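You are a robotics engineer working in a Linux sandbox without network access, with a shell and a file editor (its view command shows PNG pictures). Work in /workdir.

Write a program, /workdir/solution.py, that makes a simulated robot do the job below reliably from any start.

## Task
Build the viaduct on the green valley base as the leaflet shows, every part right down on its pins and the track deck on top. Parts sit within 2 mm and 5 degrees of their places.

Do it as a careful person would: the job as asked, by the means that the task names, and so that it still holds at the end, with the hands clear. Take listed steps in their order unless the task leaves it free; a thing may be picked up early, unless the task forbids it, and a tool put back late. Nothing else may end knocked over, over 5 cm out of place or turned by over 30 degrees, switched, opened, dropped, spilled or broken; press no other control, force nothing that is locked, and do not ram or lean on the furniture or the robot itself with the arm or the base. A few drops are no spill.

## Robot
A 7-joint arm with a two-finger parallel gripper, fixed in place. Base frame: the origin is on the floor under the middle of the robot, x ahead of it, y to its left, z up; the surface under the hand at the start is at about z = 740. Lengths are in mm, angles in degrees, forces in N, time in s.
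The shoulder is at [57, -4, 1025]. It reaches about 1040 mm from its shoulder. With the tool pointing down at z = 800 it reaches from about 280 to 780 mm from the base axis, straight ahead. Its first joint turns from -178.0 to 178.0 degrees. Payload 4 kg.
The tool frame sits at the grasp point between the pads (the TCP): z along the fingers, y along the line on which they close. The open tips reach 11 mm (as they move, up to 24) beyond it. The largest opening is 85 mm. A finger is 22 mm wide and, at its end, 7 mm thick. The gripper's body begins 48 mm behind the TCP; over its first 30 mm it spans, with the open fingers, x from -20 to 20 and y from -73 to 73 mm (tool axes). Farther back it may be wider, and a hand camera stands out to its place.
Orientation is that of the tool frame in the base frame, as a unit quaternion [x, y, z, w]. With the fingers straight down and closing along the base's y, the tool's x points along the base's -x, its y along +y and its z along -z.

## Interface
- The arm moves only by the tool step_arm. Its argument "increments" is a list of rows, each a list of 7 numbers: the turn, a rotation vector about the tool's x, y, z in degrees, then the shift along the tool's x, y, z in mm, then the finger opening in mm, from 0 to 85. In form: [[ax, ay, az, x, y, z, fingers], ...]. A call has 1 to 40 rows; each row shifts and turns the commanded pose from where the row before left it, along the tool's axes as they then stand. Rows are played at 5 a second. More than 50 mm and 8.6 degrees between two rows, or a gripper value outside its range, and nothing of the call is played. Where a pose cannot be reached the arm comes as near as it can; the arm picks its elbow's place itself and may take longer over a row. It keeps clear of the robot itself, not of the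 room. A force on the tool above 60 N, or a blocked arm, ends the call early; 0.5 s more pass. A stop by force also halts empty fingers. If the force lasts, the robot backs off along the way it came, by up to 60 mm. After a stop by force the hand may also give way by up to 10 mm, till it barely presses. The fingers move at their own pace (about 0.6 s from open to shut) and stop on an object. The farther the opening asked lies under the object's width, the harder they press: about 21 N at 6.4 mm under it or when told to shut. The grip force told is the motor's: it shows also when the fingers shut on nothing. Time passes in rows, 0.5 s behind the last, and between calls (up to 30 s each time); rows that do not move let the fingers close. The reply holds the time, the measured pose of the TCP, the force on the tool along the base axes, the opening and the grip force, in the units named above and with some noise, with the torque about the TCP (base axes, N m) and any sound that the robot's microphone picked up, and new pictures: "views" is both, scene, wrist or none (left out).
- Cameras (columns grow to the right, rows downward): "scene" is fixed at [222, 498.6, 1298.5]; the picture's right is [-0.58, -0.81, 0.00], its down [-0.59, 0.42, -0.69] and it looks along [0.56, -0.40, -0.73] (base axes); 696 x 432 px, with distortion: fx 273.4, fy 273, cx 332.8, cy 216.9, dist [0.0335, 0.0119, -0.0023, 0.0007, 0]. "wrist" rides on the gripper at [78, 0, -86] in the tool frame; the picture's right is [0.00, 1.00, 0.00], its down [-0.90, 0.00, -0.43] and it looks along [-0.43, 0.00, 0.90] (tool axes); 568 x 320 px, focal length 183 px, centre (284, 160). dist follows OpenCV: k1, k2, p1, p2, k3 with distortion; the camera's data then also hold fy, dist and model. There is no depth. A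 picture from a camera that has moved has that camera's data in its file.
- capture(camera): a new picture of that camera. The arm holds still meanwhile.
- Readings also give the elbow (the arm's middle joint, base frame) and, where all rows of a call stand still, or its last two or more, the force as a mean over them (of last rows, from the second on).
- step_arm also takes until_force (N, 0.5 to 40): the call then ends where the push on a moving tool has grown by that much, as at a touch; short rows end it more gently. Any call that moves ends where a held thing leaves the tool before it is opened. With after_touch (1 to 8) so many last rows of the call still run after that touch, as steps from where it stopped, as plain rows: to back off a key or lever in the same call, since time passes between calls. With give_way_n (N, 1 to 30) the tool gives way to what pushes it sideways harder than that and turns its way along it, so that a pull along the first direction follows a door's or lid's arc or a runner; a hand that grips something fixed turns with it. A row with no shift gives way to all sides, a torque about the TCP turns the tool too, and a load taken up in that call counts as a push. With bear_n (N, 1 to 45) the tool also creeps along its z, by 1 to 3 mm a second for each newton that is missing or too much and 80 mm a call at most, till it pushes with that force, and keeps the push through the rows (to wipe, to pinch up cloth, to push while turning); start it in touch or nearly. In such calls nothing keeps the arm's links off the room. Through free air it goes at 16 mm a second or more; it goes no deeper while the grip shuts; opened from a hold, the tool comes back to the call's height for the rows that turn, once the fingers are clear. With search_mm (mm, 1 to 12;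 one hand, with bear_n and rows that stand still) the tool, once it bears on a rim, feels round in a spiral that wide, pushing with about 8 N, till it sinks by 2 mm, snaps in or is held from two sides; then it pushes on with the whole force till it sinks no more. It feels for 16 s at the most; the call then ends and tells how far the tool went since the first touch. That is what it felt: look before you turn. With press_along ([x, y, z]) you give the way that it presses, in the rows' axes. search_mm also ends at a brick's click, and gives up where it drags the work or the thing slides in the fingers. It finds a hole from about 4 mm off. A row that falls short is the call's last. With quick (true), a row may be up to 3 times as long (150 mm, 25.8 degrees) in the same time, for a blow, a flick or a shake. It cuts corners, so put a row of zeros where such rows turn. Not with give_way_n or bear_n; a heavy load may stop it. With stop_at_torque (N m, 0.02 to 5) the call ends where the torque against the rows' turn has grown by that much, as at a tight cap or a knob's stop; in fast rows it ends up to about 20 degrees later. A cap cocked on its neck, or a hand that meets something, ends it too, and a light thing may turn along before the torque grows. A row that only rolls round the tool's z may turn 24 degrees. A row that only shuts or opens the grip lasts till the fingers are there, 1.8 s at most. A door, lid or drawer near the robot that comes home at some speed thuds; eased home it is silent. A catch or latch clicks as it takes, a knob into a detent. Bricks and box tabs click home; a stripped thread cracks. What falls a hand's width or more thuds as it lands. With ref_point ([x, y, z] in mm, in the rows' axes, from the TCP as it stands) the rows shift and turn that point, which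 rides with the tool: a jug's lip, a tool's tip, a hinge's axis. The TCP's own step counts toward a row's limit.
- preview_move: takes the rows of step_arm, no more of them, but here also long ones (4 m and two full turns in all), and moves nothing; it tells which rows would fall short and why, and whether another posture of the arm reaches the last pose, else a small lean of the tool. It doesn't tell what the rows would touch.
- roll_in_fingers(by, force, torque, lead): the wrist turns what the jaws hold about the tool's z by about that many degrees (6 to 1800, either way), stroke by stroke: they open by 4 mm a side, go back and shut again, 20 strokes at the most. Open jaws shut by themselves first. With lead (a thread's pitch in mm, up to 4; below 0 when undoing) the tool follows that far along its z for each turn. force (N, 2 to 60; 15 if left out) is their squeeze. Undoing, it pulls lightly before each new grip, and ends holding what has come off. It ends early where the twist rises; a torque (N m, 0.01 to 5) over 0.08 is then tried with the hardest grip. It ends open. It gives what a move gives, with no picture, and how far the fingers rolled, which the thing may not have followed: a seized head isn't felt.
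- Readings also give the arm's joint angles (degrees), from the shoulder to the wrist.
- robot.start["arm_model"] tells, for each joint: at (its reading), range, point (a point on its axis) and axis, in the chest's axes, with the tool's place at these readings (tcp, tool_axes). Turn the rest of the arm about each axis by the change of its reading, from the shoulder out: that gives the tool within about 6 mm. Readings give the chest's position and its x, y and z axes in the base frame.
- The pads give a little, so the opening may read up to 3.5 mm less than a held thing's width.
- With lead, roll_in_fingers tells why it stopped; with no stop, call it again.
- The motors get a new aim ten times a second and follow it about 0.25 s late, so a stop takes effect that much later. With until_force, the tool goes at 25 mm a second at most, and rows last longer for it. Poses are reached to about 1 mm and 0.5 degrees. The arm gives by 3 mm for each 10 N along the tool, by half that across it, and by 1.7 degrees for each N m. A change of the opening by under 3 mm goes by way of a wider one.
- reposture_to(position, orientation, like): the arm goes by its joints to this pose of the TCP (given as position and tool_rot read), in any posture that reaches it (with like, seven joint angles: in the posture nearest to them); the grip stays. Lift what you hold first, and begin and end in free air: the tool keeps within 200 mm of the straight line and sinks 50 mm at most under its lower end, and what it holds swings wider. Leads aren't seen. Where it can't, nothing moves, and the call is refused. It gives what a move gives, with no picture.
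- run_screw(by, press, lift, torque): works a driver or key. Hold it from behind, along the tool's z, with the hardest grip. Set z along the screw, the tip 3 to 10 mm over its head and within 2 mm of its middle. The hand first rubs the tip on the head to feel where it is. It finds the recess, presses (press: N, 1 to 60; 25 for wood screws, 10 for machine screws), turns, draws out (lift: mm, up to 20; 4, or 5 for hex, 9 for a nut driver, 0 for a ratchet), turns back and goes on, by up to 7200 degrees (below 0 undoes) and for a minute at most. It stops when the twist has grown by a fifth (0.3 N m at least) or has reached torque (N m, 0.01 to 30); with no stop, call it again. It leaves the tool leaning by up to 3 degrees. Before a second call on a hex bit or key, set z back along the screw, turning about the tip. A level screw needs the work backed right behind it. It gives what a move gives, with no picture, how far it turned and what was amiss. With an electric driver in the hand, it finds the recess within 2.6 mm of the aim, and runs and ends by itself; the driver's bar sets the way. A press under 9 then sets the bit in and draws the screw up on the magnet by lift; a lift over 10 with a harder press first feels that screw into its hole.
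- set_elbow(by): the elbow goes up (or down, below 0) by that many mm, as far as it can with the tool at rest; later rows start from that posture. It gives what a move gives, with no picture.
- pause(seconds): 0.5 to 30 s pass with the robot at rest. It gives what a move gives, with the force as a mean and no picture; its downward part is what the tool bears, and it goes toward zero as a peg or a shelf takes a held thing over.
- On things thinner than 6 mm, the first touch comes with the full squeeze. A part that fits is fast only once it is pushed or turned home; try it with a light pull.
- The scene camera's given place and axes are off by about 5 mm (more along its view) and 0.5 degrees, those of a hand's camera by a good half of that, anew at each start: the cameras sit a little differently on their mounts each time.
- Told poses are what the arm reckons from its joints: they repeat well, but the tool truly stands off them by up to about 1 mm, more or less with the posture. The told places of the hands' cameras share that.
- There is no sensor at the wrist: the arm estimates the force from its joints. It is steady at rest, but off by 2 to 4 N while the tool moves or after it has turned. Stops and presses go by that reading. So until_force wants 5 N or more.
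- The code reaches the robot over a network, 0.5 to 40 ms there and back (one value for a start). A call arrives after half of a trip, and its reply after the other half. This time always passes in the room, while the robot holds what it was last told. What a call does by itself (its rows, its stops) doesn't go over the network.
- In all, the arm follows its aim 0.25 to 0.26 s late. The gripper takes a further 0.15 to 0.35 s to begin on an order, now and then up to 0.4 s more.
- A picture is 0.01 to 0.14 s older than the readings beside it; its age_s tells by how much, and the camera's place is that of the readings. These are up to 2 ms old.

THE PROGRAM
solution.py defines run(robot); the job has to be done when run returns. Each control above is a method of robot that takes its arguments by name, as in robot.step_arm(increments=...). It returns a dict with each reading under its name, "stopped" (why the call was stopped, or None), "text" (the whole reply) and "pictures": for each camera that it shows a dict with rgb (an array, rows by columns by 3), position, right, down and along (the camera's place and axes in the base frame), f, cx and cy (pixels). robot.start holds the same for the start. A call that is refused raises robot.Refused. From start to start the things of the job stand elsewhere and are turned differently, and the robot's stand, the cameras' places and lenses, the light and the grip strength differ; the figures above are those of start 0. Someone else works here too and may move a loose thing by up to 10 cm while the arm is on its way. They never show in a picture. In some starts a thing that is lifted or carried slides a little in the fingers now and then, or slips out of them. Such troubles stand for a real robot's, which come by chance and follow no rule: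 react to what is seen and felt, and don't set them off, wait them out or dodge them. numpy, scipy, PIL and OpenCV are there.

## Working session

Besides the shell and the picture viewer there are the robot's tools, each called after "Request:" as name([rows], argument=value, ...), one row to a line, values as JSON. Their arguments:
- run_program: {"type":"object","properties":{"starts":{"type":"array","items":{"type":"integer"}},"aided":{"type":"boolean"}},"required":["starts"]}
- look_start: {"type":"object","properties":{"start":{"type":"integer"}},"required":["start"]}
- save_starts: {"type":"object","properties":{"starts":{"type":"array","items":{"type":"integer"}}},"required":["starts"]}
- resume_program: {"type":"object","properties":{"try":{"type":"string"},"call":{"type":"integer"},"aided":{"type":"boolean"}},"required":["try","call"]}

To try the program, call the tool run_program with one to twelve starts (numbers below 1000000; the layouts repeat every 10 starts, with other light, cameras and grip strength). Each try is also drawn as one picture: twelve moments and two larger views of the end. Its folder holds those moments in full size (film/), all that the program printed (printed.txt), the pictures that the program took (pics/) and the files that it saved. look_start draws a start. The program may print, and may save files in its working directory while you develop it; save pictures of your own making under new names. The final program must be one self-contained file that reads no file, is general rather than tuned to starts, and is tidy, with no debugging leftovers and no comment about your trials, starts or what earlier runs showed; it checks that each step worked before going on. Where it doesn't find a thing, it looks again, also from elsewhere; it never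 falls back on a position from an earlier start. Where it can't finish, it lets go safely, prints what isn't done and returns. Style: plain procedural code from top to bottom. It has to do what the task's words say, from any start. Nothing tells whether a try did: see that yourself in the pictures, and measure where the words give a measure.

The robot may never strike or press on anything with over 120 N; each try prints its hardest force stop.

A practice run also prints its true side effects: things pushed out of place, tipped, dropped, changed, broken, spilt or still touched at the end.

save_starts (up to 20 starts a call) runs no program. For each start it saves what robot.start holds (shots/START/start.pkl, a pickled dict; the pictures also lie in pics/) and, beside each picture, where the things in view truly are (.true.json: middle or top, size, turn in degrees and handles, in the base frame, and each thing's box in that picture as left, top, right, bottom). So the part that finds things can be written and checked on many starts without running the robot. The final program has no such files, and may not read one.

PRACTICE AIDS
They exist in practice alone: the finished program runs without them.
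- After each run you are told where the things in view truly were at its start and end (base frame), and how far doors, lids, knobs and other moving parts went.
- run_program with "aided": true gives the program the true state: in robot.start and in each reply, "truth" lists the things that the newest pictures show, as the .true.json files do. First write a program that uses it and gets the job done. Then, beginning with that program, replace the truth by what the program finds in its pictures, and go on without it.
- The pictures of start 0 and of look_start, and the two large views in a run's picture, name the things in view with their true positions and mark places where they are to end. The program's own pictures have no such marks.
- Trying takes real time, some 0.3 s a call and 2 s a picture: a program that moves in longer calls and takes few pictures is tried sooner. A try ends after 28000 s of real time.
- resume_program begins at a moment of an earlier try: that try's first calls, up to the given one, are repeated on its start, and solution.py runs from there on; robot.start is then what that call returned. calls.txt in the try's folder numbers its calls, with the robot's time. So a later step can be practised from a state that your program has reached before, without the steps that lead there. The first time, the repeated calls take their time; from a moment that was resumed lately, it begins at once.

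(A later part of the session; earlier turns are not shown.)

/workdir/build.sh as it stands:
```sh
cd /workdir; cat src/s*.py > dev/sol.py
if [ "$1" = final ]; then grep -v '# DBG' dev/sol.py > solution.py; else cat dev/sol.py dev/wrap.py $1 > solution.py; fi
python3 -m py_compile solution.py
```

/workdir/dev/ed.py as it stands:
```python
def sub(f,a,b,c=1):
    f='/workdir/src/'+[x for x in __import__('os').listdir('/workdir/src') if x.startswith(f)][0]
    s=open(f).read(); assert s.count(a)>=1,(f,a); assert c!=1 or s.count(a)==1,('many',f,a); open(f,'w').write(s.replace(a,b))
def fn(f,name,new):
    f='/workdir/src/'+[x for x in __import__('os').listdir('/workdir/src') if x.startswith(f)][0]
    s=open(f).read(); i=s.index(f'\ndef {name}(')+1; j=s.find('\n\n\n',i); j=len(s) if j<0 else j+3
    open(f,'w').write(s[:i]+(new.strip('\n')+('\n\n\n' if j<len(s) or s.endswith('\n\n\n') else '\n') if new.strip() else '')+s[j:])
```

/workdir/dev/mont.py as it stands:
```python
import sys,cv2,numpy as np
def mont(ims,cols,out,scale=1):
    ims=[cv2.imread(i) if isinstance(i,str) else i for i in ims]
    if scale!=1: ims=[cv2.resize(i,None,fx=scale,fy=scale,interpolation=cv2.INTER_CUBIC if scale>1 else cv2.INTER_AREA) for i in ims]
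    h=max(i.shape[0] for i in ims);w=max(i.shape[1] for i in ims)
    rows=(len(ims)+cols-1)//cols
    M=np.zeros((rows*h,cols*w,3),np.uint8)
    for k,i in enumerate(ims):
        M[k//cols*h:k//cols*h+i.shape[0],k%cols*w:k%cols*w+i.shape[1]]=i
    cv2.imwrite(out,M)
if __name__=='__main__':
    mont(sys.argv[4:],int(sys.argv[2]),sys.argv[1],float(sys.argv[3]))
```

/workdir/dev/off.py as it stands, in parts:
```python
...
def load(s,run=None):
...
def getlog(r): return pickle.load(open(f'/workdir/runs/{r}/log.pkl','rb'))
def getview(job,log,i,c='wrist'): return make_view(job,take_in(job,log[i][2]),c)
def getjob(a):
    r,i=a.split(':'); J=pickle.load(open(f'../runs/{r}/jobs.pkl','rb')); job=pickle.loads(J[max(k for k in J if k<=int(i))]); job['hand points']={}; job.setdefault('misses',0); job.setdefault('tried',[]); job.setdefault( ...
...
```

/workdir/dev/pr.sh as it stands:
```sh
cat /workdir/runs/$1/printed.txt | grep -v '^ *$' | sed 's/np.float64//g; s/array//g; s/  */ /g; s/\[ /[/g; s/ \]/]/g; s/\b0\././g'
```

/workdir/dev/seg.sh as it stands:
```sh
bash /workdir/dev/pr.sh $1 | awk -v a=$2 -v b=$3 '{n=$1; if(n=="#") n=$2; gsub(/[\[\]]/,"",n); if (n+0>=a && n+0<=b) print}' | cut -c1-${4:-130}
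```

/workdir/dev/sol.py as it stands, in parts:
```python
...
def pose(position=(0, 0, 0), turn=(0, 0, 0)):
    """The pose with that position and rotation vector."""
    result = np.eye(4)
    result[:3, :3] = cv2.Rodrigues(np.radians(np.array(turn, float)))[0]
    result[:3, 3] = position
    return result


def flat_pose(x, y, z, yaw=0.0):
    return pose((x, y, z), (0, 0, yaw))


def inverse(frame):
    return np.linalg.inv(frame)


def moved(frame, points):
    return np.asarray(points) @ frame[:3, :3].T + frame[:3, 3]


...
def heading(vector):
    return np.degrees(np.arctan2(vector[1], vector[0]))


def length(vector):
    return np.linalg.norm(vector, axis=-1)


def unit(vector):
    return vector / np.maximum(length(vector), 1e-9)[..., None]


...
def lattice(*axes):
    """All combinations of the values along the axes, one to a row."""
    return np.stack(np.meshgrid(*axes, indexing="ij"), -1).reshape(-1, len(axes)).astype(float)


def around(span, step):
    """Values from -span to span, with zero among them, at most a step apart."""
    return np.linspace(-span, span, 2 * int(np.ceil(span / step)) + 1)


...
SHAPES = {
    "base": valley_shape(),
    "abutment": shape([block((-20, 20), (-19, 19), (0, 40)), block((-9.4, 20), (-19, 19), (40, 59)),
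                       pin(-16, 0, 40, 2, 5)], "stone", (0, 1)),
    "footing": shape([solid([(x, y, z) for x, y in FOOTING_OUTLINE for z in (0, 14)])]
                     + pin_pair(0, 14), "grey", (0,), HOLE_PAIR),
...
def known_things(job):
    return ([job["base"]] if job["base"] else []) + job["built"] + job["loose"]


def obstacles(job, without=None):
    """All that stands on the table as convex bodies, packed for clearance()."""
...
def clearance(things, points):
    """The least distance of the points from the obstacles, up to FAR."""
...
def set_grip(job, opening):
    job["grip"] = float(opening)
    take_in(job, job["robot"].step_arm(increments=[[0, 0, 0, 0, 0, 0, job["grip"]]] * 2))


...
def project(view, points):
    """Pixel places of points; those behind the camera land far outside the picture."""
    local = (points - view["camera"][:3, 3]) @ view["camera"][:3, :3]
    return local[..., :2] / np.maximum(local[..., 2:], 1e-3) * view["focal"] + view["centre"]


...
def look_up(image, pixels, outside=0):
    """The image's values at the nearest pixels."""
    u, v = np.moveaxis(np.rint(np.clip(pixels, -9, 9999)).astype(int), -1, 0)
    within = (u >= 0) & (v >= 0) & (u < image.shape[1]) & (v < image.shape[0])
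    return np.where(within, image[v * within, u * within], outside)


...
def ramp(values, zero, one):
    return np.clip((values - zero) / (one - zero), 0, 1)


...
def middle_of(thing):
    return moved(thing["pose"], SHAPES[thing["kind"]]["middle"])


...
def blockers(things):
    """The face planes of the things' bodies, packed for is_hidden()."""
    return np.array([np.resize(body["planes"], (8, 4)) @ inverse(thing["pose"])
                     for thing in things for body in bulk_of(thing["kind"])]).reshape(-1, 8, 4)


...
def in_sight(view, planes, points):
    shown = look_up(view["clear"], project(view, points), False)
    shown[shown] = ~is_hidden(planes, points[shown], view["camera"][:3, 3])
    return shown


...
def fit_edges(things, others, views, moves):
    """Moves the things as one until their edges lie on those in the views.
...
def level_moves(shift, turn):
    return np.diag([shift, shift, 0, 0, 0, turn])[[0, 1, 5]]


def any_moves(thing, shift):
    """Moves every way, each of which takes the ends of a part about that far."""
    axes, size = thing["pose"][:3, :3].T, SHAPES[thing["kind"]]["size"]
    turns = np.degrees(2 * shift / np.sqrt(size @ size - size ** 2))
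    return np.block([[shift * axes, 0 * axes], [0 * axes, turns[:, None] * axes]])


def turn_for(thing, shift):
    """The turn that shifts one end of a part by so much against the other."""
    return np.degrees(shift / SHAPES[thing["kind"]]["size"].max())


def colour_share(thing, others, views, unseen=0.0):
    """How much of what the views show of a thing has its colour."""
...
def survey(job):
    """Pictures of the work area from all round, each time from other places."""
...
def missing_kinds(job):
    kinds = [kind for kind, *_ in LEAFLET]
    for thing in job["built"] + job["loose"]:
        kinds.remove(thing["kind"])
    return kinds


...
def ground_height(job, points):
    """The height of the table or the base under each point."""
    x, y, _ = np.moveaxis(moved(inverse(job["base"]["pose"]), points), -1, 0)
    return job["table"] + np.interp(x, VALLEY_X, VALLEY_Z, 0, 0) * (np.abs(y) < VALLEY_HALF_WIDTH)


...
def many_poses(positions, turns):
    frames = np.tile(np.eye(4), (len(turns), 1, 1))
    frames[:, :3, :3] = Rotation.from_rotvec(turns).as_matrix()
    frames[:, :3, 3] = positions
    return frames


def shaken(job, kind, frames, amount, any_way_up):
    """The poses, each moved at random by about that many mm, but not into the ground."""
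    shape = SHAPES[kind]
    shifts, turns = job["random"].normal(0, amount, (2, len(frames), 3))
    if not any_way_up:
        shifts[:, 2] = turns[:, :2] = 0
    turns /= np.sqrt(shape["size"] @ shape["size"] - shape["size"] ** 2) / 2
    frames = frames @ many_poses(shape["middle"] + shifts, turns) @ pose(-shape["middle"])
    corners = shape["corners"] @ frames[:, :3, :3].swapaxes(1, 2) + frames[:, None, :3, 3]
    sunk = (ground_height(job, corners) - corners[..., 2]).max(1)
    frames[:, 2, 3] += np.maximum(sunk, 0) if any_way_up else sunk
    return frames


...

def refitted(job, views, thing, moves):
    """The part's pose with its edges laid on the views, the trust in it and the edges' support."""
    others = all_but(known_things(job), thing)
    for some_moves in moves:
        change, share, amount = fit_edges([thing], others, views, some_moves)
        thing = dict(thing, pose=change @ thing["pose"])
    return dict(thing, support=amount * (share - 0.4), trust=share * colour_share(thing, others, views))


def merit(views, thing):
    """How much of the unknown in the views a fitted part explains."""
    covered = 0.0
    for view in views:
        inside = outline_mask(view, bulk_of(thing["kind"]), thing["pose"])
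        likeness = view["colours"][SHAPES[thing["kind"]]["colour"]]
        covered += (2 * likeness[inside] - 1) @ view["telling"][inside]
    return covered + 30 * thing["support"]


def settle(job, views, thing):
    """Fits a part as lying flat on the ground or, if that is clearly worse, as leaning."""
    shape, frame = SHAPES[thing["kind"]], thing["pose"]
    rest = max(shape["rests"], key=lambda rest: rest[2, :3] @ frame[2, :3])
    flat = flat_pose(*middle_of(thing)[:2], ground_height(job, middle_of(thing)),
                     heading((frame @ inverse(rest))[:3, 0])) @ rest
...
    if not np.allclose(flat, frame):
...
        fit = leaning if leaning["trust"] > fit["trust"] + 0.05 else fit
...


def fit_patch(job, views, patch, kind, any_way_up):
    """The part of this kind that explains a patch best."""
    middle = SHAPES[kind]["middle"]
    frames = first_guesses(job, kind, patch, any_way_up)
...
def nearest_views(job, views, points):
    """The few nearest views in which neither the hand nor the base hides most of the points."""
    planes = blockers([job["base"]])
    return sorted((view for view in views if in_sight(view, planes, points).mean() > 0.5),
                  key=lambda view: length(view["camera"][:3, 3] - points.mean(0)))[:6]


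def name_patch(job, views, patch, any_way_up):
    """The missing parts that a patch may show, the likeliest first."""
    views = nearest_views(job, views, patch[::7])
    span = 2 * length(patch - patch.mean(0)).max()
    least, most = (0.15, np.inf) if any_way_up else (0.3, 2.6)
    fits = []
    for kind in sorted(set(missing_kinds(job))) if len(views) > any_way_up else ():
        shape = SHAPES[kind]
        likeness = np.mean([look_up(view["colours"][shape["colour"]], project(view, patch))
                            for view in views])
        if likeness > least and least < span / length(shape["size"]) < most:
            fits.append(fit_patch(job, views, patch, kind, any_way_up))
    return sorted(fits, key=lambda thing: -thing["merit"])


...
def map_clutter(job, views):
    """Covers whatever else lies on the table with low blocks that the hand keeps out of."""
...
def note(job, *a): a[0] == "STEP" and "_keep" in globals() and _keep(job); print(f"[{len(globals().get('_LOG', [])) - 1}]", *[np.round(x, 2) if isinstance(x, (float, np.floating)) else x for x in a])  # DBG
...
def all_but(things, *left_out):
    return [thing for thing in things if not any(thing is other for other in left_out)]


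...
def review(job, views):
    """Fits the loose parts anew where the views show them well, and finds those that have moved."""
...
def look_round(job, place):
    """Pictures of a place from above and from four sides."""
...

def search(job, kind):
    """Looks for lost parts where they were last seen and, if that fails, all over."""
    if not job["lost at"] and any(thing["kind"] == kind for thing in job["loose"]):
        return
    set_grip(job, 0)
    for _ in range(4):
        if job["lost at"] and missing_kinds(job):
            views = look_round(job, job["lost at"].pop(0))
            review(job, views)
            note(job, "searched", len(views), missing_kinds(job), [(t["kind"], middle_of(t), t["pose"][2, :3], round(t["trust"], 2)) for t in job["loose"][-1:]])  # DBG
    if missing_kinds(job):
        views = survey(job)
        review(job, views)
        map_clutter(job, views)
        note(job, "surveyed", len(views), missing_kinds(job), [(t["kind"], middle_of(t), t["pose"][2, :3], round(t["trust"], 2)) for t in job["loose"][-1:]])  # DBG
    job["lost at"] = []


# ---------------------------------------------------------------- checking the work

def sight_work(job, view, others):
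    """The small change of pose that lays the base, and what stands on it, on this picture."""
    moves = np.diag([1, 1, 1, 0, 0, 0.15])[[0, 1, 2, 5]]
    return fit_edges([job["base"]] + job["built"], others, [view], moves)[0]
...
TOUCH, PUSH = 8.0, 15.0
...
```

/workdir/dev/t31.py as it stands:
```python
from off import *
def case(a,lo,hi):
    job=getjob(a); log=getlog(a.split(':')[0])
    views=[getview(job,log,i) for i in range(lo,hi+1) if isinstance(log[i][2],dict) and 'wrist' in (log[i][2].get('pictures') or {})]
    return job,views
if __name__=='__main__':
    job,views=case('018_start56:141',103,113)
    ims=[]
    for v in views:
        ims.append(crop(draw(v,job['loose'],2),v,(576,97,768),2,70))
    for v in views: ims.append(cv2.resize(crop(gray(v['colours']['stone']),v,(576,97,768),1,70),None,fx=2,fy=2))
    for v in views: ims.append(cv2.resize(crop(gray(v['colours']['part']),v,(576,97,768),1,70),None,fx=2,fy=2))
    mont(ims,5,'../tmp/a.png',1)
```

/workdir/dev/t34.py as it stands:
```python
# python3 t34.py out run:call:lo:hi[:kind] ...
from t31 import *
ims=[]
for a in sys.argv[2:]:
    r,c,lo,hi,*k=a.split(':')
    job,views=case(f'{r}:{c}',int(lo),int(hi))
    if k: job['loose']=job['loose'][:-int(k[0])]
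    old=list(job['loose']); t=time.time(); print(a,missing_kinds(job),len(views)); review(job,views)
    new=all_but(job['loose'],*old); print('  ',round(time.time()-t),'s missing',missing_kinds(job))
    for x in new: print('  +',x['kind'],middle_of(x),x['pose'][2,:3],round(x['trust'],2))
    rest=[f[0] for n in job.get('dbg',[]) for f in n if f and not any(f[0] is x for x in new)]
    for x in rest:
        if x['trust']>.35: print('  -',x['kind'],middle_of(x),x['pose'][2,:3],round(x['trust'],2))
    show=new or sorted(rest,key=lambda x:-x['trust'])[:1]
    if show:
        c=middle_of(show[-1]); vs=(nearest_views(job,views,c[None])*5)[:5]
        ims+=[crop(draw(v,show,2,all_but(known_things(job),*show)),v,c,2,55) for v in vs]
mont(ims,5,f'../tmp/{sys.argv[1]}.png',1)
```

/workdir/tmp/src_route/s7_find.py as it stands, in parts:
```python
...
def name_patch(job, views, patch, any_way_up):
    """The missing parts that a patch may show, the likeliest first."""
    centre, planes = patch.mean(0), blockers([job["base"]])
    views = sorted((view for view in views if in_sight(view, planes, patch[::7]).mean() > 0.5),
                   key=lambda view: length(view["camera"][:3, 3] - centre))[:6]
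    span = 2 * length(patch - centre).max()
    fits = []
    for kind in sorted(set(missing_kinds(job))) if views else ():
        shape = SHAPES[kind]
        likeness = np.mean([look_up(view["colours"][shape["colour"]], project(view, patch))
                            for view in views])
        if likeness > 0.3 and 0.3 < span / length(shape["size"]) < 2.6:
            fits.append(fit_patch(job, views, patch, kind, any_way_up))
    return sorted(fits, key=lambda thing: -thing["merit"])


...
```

```bash
cd /workdir; cat > dev/ev.sh <<'E'
for r in /workdir/runs/$1*; do r=${r##*/}; echo "== $r"; bash /workdir/dev/pr.sh $r | grep -E "SLIP|GONE|MOVED|BAD|NO |park|shove|None|surveyed|PUSH|False|route|REFUSED|POSTURE|Error|line|DROP|thud${2:+|$2}" | grep -v 'seated? deck.*\.0$' | sed "s/[(),']//g" | cut -c1-${3:-110}; done
E
bash dev/ev.sh 019 STEP; bash dev/ev.sh 02 STEP
```

```text
== 019_start56
[29] surveyed 14 [] [abutment [596.09 108.27 772.37] [-.01 -.01 -1.] .75]
[29] STEP abutment 190 park abutment [596. 108.] [-. -. -1.] 2.8
[42] parked 1.95
[46] route 0 [850 900 857]
[67] STEP abutment 190 park abutment [459. 163.] [. -1. .] 3.6
[82] parked 2.42
[86] route 0 [850 900 900]
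[110] STEP abutment 190 fit abutment [461. 160.] [. . 1.] .4
== 020_start57
[0] STEP cap 90 shove cap [769. -254.] [. . 1.] 5.0
[23] route 0 [862 860 888]
[36] STEP cap 90 park cap [729. -241.] [.  .3 -1.] 8.8
[44] BAD GRIP
[48] route 0 [853 860 861]
[70] STEP cap 90 shove cap [748. -253.] [. . 1.] 3.0
[71] route 0 [888 860 925]
[94] route 0 [861 860 889]
[105] STEP cap 90 fit cap [687. -250.] [. . 1.] 2.5
== 021_start41
[29] surveyed 14 [] [short pier [778.84 56.91 764.25] [.2  .87 .44] .65]
[29] STEP short pier -90 park short pier [779. 57.] [.2 .9 .4] 2.4
[44] parked 2.26
[72] STEP short pier -90 fit short pier [400. 262.] [. . 1.] .2
== 022_start46
[0] STEP girder 135 shove girder [783. 24.] [. . 1.] 7.7
[41] STEP girder 135 shove girder [785. 42.] [. . 1.] 8.3
[82] STEP girder 135 shove girder [785. 63.] [. . 1.] 8.8
[122] STEP girder 135 shove girder [786. 82.] [. . 1.] 10.3
[129] BAD REACH [-.65 .82 -31.97 -.02 .35 -.15] [-.3 .3 2.2]
[148] STEP girder 135 shove girder [786. 82.] [. . 1.] 10.6
[155] BAD REACH [-1.05 -.36 -4.23 .23 .39 .22] [-.5 -1.0 5.9]
[173] STEP girder 135 shove girder [786. 82.] [. . 1.] 11.4
[211] STEP girder 135 shove girder [785. 99.] [. . 1.] 13.7
[249] STEP girder 135 shove girder [784. 118.] [. . 1.] 10.5
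[256] BAD REACH [-1.02 2.35 -8.06 .31 .39 .16] [-.3 .6 2.4]
[274] STEP girder 135 shove girder [784. 118.] [. . 1.] 12.1
[275] route 0 [885 860 955]
[283] BAD REACH [-1.25 1.57 -5.14 .43 .19 .23] [-.6 -.6 3.4]
[287] route 0 [854 900 925]
# 288 REFUSED reposture_to it found no way there; nothing moved
[305] STEP girder 135 None None
[334] surveyed 14 [] [girder [783.21 118.34 752.59] [.  -.97 .25] .52]
[334] STEP girder 135 None None
[363] surveyed 14 [] [girder [783.65 118.14 748.2] [. . 1.] .7]
[363] STEP girder 135 None None
[392] surveyed 14 [] [girder [783.51 117.81 748.2] [. . 1.] .64]
[392] STEP girder 135 None None
[421] surveyed 14 [] [girder [788.59 118.07 754.14] [.03 -.96 .28] .56]
[421] STEP girder 135 None None
```

```bash
cd /workdir/dev && export OMP_NUM_THREADS=1 && bash seg.sh 020_start57 0 72 120 | grep -v seated; python3 t34.py a 020_start57:36:23:36:1 020_start57:70:58:70:1
```

```text
[0] STEP ('cap', 90) shove ('cap', ([769., -254.]), ([., ., 1.]), (5.0))
[5] look [.95 .24 -.3] .91
[22] CHECK 4
[23] route 0 [862, 860, 888]
[36] searched 5 [] [('cap', ([729.31, -240.77, 750.67]), ([. , .27, -.96]), (.52))]
[36] STEP ('cap', 90) park ('cap', ([729., -241.]), ([. , .3, -1.]), (8.8))
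[40] look [.71 .29 -3.] .62
[44] grip .0 28.62
[44] BAD GRIP
[48] route 0 [853, 860, 861]
[57] CHECK 4
[70] searched 5 [] [('cap', ([747.98, -253.23, 745.8]), ([., ., 1.]), (.89))]
[70] STEP ('cap', 90) shove ('cap', ([748., -253.]), ([., ., 1.]), (3.0))
[71] route 0 [888, 860, 925]
real 243 cpu 73 pics 36
020_start57:36:23:36:1 ['cap'] 5
   3 s missing []
  + cap [ 729.31 -240.75  750.67] [ 0.   -0.27 -0.96] 0.52
020_start57:70:58:70:1 ['cap'] 5
   2 s missing []
  + cap [ 747.98 -253.23  745.8 ] [0. 0. 1.] 0.89
```

View /workdir/tmp/a.png

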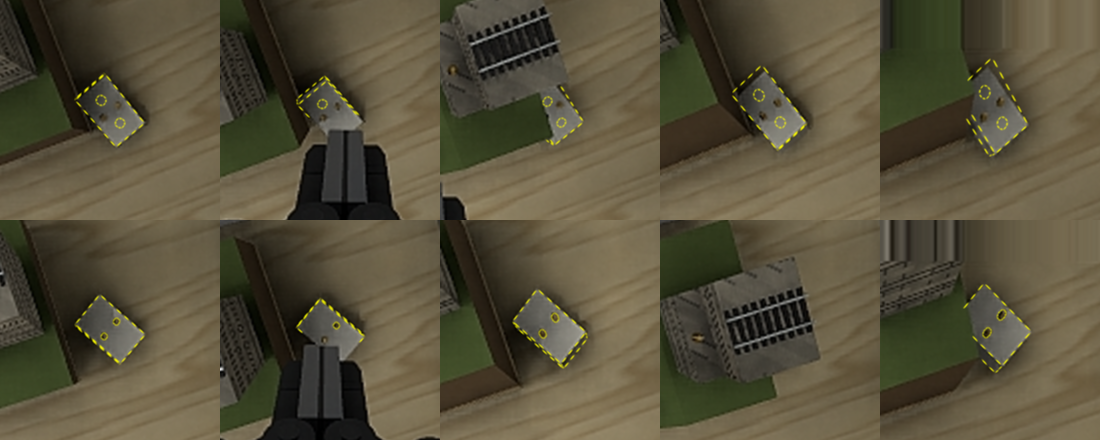

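```bash
cd /workdir/dev && export OMP_NUM_THREADS=1 && cat > e8.py <<'E'
from ed import *
sub('s7','''    sunk = (ground_height(job, corners) - corners[..., 2]).max(1)
''','''    inward = 4 * unit(corners.mean(1, keepdims=True) - corners)
    sunk = (ground_height(job, corners + inward) - corners[..., 2]).max(1)
''')
E
python3 e8.py; bash ../build.sh; python3 t34.py a 020_start57:36:23:36:1
cat > t37.py <<'E'
# all recorded searches followed by a STEP: new finder against the recorded result
from t31 import *
import re
sol.note=lambda *a:None
for r in sys.argv[1:]:
    txt=open(f'../runs/{r}/printed.txt').read(); log=getlog(r); J=pickle.load(open(f'../runs/{r}/jobs.pkl','rb'))
    for m in re.finditer(r'\[(\d+)\] searched (\d) \[\]',txt):
        n,k=int(m[1]),int(m[2])
        if n not in J: continue
        job=getjob(f'{r}:{n}'); idx=[i for i in range(n+1) if isinstance(log[i][2],dict) and log[i][2].get('pictures')][-k:]
        views=[getview(job,log,i) for i in idx]; o=job['loose'].pop(); old=list(job['loose'])
        t=time.time(); review(job,views); new=all_but(job['loose'],*old); gone=all_but(old,*job['loose'])
        x=min(new,key=lambda x:length(middle_of(x)-middle_of(o))) if new else None
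        sym=(lambda v:v if o['kind']=='abutment' else np.r_[np.abs(v[:2]),v[2]])
        same=x and x['kind']==o['kind'] and length(middle_of(x)-middle_of(o))<2 and length(sym(x['pose'][2,:3])-sym(o['pose'][2,:3]))<.03 and x['pose'][:3,2]@o['pose'][:3,2]>.98
        f=lambda x:x and (x['kind'][:5],middle_of(x).round(),x['pose'][2,:3],x['pose'][:2,2].round(1),round(x['trust'],2))
        if same and not gone: print('.',end='',flush=True)
        else: print(f'\n{r}:{n}',f(o),'->',same or f(x),[(g['kind'][:5],middle_of(g)[:2].round()) for g in gone],missing_kinds(job),flush=True)
E
(python3 t37.py 018_start5{0,1,2,3,4,5,6,7,9} 017_start4{0,1,2} > ../tmp/o1 2>&1 & python3 t37.py 017_start4{3,5,6} 013_start3{0,1,2,3,4,5,6,8,9} > ../tmp/o2 2>&1; wait; cat ../tmp/o1 ../tmp/o2) | sed 's/array//g; s/np.float64//g; s/  */ /g; s/[(),]//g'
```

```text
020_start57:36:23:36:1 ['cap'] 5
   3 s missing []
  + cap [ 728.55 -241.04  745.8 ] [0. 0. 1.] 0.83
...................
018_start56:67 'deck' [532. -78. 749.] [0. 0. 1.] [0. 0.] 0.65 -> 'deck' [533. -79. 751.] [ 0.01 -0.27 -0.96] [-0.3 0.1] 0.73 [] []
....
018_start59:211 'short' [378. -78. 749.] [1. 0. 0.] [0.9 0.3] 0.62 -> 'short' [378. -77. 748.] [ 1.  -0.03 -0.04] [0.9 0.3] 0.67 [] []
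.....
017_start40:80 'footi' [623. 394. 753.] [1. 0. 0.] [-1.  0.1] 0.46 -> None [] ['footing']
.
017_start40:291 'short' [ 619. -141. 749.] [1. 0. 0.] [ 1. -0.] 0.77 -> True ['tall ' [ 663. -215.]] []
................
017_start41:206 'footi' [716. 10. 765.] [ 0.56 0.  -0.83] [-0.1 0.5] 0.62 -> 'footi' [716. 9. 766.] [-0.56 -0.02 0.83] [ 0.2 -0.5] 0.62 [] []
..
017_start42:128 'footi' [691. 94. 783.] [0. 0. 1.] [0. 0.] 0.62 -> 'footi' [691. 94. 785.] [-0.04 0.06 1. ] [-0. -0.] 0.84 [] []
.......
017_start42:752 'girde' [657. 19. 751.] [ 0. -1. 0.] [-0.1 1. ] 0.56 -> 'girde' [656. 20. 756.] [ 0.2  -0.  0.98] [-0.2 -0. ] 0.79 [] []

017_start42:775 'girde' [657. 18. 751.] [0. 1. 0.] [ 0.2 -1. ] 0.57 -> 'girde' [657. 21. 757.] [ 0.2  -0.01 0.98] [-0.2 -0. ] 0.84 [] []

017_start42:798 'girde' [656. 14. 751.] [0. 1. 0.] [ 0.1 -1. ] 0.56 -> 'girde' [656. 16. 756.] [ 0.19 -0.01 0.98] [-0.2 -0. ] 0.84 [] []

017_start42:821 'girde' [657. 16. 748.] [0. 0. 1.] [0. 0.] 0.46 -> 'girde' [656. 16. 757.] [ 0.19 -0.  0.98] [-0.2 -0. ] 0.82 [] []
..
017_start43:176 'footi' [ 347. -543. 753.] [1. 0. 0.] [0.7 0.7] 0.63 -> True ['mediu' [ 294. -635.] 'deck' [ 406. -356.]] ['medium pier']
............
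017_start45:497 'cap' [677. 93. 751.] [ 0.  0.27 -0.96] [ 0.  -0.3] 0.82 -> True ['girde' [675. 1.]] []
.
017_start45:557 'cap' [449. 183. 746.] [0. 0. 1.] [0. 0.] 0.77 -> True ['girde' [675. 1.]] []
..
017_start45:734 'girde' [725. 10. 760.] [ 0. 0. -1.] [0. 0.] 0.63 -> 'girde' [725. 11. 760.] [ 0.14 -0.04 -0.99] [ 0.1 -0. ] 0.9 [] []

017_start45:788 'girde' [853. 3. 751.] [0. 1. 0.] [-1. 0.] 0.71 -> 'girde' [726. 10. 760.] [ 0.14 -0.05 -0.99] [0.1 0. ] 0.87 [] []
..
017_start46:265 'footi' [647. -92. 753.] [ 0.56 0.  -0.83] [-0.3 0.5] 0.67 -> 'footi' [647. -92. 753.] [-0.55 0.  0.83] [ 0.3 -0.5] 0.67 [] []
...
017_start46:466 'girde' [ 543. -241. 748.] [0. 0. 1.] [0. 0.] 0.88 -> 'girde' [ 551. -227. 770.] [ 0.37 0.74 -0.57] [0.8 0.3] 0.78 [] []
...................
013_start32:422 'deck' [ 520. -106. 749.] [0. 0. 1.] [0. 0.] 0.58 -> 'deck' [ 521. -103. 753.] [ 0.  0.31 -0.95] [-0.3 -0. ] 0.69 [] []
.............
013_start35:259 'footi' [845. 323. 747.] [0. 0. 1.] [0. 0.] 0.81 -> 'footi' [845. 323. 748.] [-0.01 0.  -1. ] [ 0. -0.] 0.8 [] []
...........
```

```bash
cd /workdir/dev && export OMP_NUM_THREADS=1 && cat > e9.py <<'E'
from ed import *
fn('s7','shaken','''
def sunk_by(job, corners):
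    """How far a part with these corners lies in the table or the base; grazing it doesn't count."""
    inward = 4 * unit(corners.mean(-2, keepdims=True) - corners)
    return (ground_height(job, corners + inward) - corners[..., 2]).max(-1)


def shaken(job, kind, frames, amount, any_way_up):
    """The poses, each moved at random by about that many mm, but not into the ground."""
    shape = SHAPES[kind]
    shifts, turns = job["random"].normal(0, amount, (2, len(frames), 3))
    if not any_way_up:
        shifts[:, 2] = turns[:, :2] = 0
    turns /= np.sqrt(shape["size"] @ shape["size"] - shape["size"] ** 2) / 2
    frames = frames @ many_poses(shape["middle"] + shifts, turns) @ pose(-shape["middle"])
    sunk = sunk_by(job, shape["corners"] @ frames[:, :3, :3].swapaxes(1, 2) + frames[:, None, :3, 3])
    frames[:, 2, 3] += np.maximum(sunk, 0) if any_way_up else sunk
    return frames
''')
fn('s7','refitted','''
def refitted(job, views, thing, moves):
    """The part with its edges laid on the views, their amount and the trust in the fit."""
    others = all_but(known_things(job), thing)
    for some_moves in moves:
        change, share, amount = fit_edges([thing], others, views, some_moves)
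        thing = dict(thing, pose=change @ thing["pose"])
    return dict(thing, amount=amount, trust=share * colour_share(thing, others, views))


def track_on_top(views, deck):
    """How well the views show the dark track on the deck's top and red steel on its underside."""
    points = lattice(around(160, 20), (-3, 3), (0, 10))
    agrees = [[1.0]]
    for view in views:
        shown = points[in_sight(view, blockers([deck]), moved(deck["pose"], points))]
        red = look_up(view["colours"]["red"], project(view, moved(deck["pose"], shown)))
        agrees.append(np.where(shown[:, 2] > 0, 1 - red, red))
    return np.concatenate(agrees).mean()


def may_lean(job, thing):
    """How likely a leaning pose is: it has to be out of the ground and propped by something."""
    shape = SHAPES[thing["kind"]]
    if sunk_by(job, moved(thing["pose"], shape["corners"])) > 3:
        return 0.6
    return 0.94 if clearance(obstacles(job), moved(thing["pose"], shape["skin"])) < 3 else 0.82
''')
sub('s7','30 * thing["support"]','30 * thing["amount"] * (thing["trust"] - 0.4)')
fn('s7','settle','''
def settle(job, views, thing):
    """Fits a part as lying flat on the ground or, if that is worse, as leaning."""
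    shape, frame = SHAPES[thing["kind"]], thing["pose"]
    rest = max(shape["rests"], key=lambda rest: rest[2, :3] @ frame[2, :3])
    flat = flat_pose(*middle_of(thing)[:2], ground_height(job, middle_of(thing)),
                     heading((frame @ inverse(rest))[:3, 0])) @ rest
    fit = refitted(job, views, dict(thing, pose=flat), [level_moves(3, turn_for(thing, 6))])
    if not np.allclose(flat, frame):
        leaning = refitted(job, views, thing, [any_moves(thing, 1.5)] * 2)
        leaning["trust"] *= may_lean(job, leaning)
        fit = max(fit, leaning, key=lambda fit: fit["trust"])
    if thing["kind"] == "deck":
        fit["trust"] *= ramp(track_on_top(views, fit), -0.7, 0.7)
    return dict(fit, merit=merit(views, fit))
''')
E
python3 e9.py; bash ../build.sh
(python3 t37.py 018_start5{6,9} 017_start4{1,2} > ../tmp/o1 2>&1 & python3 t37.py 017_start46 013_start3{2,5} > ../tmp/o2 2>&1; python3 t34.py a 018_start56:141:103:113 017_start46:466:455:466:1 013_start32:422:410:422:1 >> ../tmp/o2; wait; cat ../tmp/o1 ../tmp/o2) | sed 's/array//g; s/np.float64//g; s/  */ /g; s/[(),]//g'; python3 -c "
from off import *
for k in SHAPES: print(k,[tuple(r[2,:3].round(2).tolist()) for r in SHAPES[k]['rests']]) if k in ('deck','girder') else 0"
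```

```text
............
017_start42:128 'footi' [691. 94. 783.] [0. 0. 1.] [0. 0.] 0.62 -> 'footi' [691. 94. 785.] [-0.04 0.06 1. ] [-0. -0.] 0.79 [] []
.......
017_start42:752 'girde' [657. 19. 751.] [ 0. -1. 0.] [-0.1 1. ] 0.56 -> 'girde' [656. 20. 756.] [-0.2  0.  0.98] [-0.2 -0. ] 0.75 [] []

017_start42:775 'girde' [657. 18. 751.] [0. 1. 0.] [ 0.2 -1. ] 0.57 -> 'girde' [657. 21. 757.] [ 0.2  -0.01 0.98] [-0.2 -0. ] 0.79 [] []

017_start42:798 'girde' [656. 14. 751.] [0. 1. 0.] [ 0.1 -1. ] 0.56 -> 'girde' [656. 16. 756.] [ 0.19 -0.01 0.98] [-0.2 -0. ] 0.79 [] []

017_start42:821 'girde' [657. 16. 748.] [0. 0. 1.] [0. 0.] 0.46 -> 'girde' [656. 16. 757.] [ 0.19 -0.  0.98] [-0.2 -0. ] 0.77 [] []
.......
017_start46:466 'girde' [ 543. -241. 748.] [0. 0. 1.] [0. 0.] 0.88 -> 'girde' [ 551. -227. 770.] [ 0.37 0.74 -0.57] [0.8 0.3] 0.64 [] []
.....
017_start46:726 'cap' [380. 161. 752.] [-1. 0. 0.] [ 0.9 -0.5] 0.62 -> 'cap' [380. 161. 752.] [1. 0. 0.] [-0.9 0.5] 0.61 [] []
...........018_start56:141:103:113 ['abutment'] 5
[-1] MOVED footing [593.71 61.99 747.2 ] 0.82 0.3
[-1] MOVED deck [531.57 -77.56 748.7 ] 0.65 0.26
 37 s missing []
 + deck [542.44 -74.36 749.63] [-0. 0.17 0.99] 0.46
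 + abutment [574.79 97.36 768.16] [0.95 0. 0.31] 0.75
 + footing [609.48 58.66 747.2 ] [0. 0. 1.] 0.76
 - abutment [574.92 97.31 767.77] [0.95 0. 0.31] 0.73
017_start46:466:455:466:1 ['girder'] 5
 2 s missing []
 + girder [ 551.01 -226.8 769.79] [ 0.37 0.74 -0.57] 0.64
013_start32:422:410:422:1 ['deck'] 6
 6 s missing []
 + deck [ 520.11 -106.12 748.7 ] [0. 0. 1.] 0.58
girder [(0.0, 0.0, 1.0), (1.0, 0.0, 0.0), (0.0, 1.0, 0.0), (0.0, -1.0, 0.0), (-1.0, 0.0, 0.0), (0.0, 0.0, -1.0)]
deck [(0.0, 0.0, 1.0), (0.0, 1.0, 0.0), (0.0, -1.0, 0.0), (0.0, 0.0, -1.0)]
```

View /workdir/tmp/a.png

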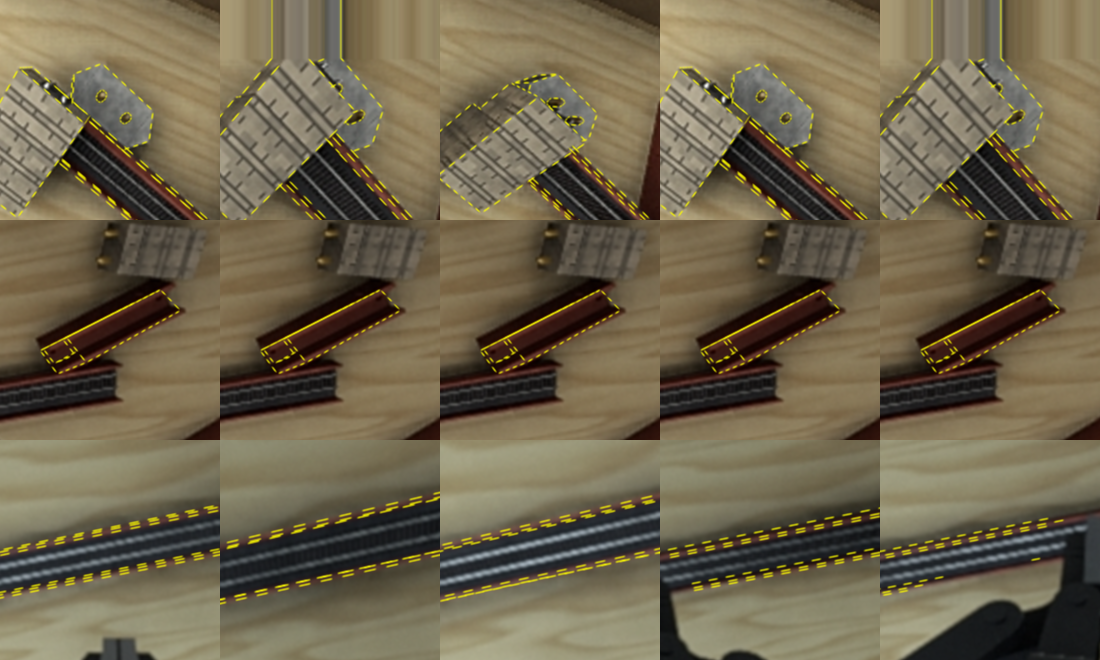

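```bash
cd /workdir/dev && export OMP_NUM_THREADS=1 && cat > e10.py <<'E'
from ed import *
sub('s7','''            fits.append(fit_patch(job, views, patch, kind, any_way_up))
''','''            fits += [fit_patch(job, views, patch, kind, way) for way in {False, any_way_up}]
''')
sub('s7','if len(views) > any_way_up else','if views else')
fn('s9','search','''
def search(job, kind):
    """Looks for lost parts where they were last seen and, if that fails, all over."""
    if not job["lost at"] and any(thing["kind"] == kind for thing in job["loose"]):
        return
    set_grip(job, 0)
    surveys = job["surveys"]
    for _ in range(MOST_LOOKS):
        if not missing_kinds(job) or (not job["lost at"] and job["surveys"] > surveys):
            break
        place, known = job["lost at"].pop() if job["lost at"] else None, list(job["loose"])
        views = survey(job) if place is None else look_round(job, place)
        review(job, views)
        if place is None:
            map_clutter(job, views)
        note(job, "surveyed" if place is None else "searched", len(views), missing_kinds(job), [(t["kind"], middle_of(t).round(), t["pose"][2, :3], round(t["trust"], 2)) for t in all_but(job["loose"], *known)])  # DBG
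        for thing in all_but(job["loose"], *known):
            middle = middle_of(thing)
            glimpsed = len(nearest_views(job, views, middle[None])) < 4
            if place is None or (glimpsed and length((middle - place)[:2]) > 60):
                job["to check"].append(thing)
    job["lost at"] = []
''')
E
echo
```

```text
(no output)
```

```bash
cd /workdir; ls; ls src; wc -l src/* solution.py; cat build.sh; cat dev/e10.py; cat dev/ed.py
```

```text
__pycache__
build.sh
dev
pics
runs
shots
solution.py
src
start0
tmp
s1_shapes.py
s2_arm.py
s3_move.py
s4_camera.py
s5_fit.py
s6_survey.py
s7_find.py
s8_plan.py
s9_run.py
   275 src/s1_shapes.py
    90 src/s2_arm.py
   242 src/s3_move.py
   227 src/s4_camera.py
   160 src/s5_fit.py
   130 src/s6_survey.py
   310 src/s7_find.py
   308 src/s8_plan.py
   480 src/s9_run.py
  2255 solution.py
  4477 total
cd /workdir; cat src/s*.py > dev/sol.py
if [ "$1" = final ]; then grep -v '# DBG' dev/sol.py > solution.py; else cat dev/sol.py dev/wrap.py $1 > solution.py; fi
python3 -m py_compile solution.py
from ed import *
sub('s7','''            fits.append(fit_patch(job, views, patch, kind, any_way_up))
''','''            fits += [fit_patch(job, views, patch, kind, way) for way in {False, any_way_up}]
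''')
sub('s7','if len(views) > any_way_up else','if views else')
fn('s9','search','''
def search(job, kind):
    """Looks for lost parts where they were last seen and, if that fails, all over."""
    if not job["lost at"] and any(thing["kind"] == kind for thing in job["loose"]):
        return
    set_grip(job, 0)
    surveys = job["surveys"]
    for _ in range(MOST_LOOKS):
        if not missing_kinds(job) or (not job["lost at"] and job["surveys"] > surveys):
            break
        place, known = job["lost at"].pop() if job["lost at"] else None, list(job["loose"])
        views = survey(job) if place is None else look_round(job, place)
        review(job, views)
        if place is None:
            map_clutter(job, views)
        note(job, "surveyed" if place is None else "searched", len(views), missing_kinds(job), [(t["kind"], middle_of(t).round(), t["pose"][2, :3], round(t["trust"], 2)) for t in all_but(job["loose"], *known)])  # DBG
        for thing in all_but(job["loose"], *known):
            middle = middle_of(thing)
            glimpsed = len(nearest_views(job, views, middle[None])) < 4
            if place is None or (glimpsed and length((middle - place)[:2]) > 60):
                job["to check"].append(thing)
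    job["lost at"] = []
''')
def sub(f,a,b,c=1):
    f='/workdir/src/'+[x for x in __import__('os').listdir('/workdir/src') if x.startswith(f)][0]
    s=open(f).read(); assert s.count(a)>=1,(f,a); assert c!=1 or s.count(a)==1,('many',f,a); open(f,'w').write(s.replace(a,b))
def fn(f,name,new):
    f='/workdir/src/'+[x for x in __import__('os').listdir('/workdir/src') if x.startswith(f)][0]
    s=open(f).read(); i=s.index(f'\ndef {name}(')+1; j=s.find('\n\n\n',i); j=len(s) if j<0 else j+3
    open(f,'w').write(s[:i]+(new.strip('\n')+('\n\n\n' if j<len(s) or s.endswith('\n\n\n') else '\n') if new.strip() else '')+s[j:])
```

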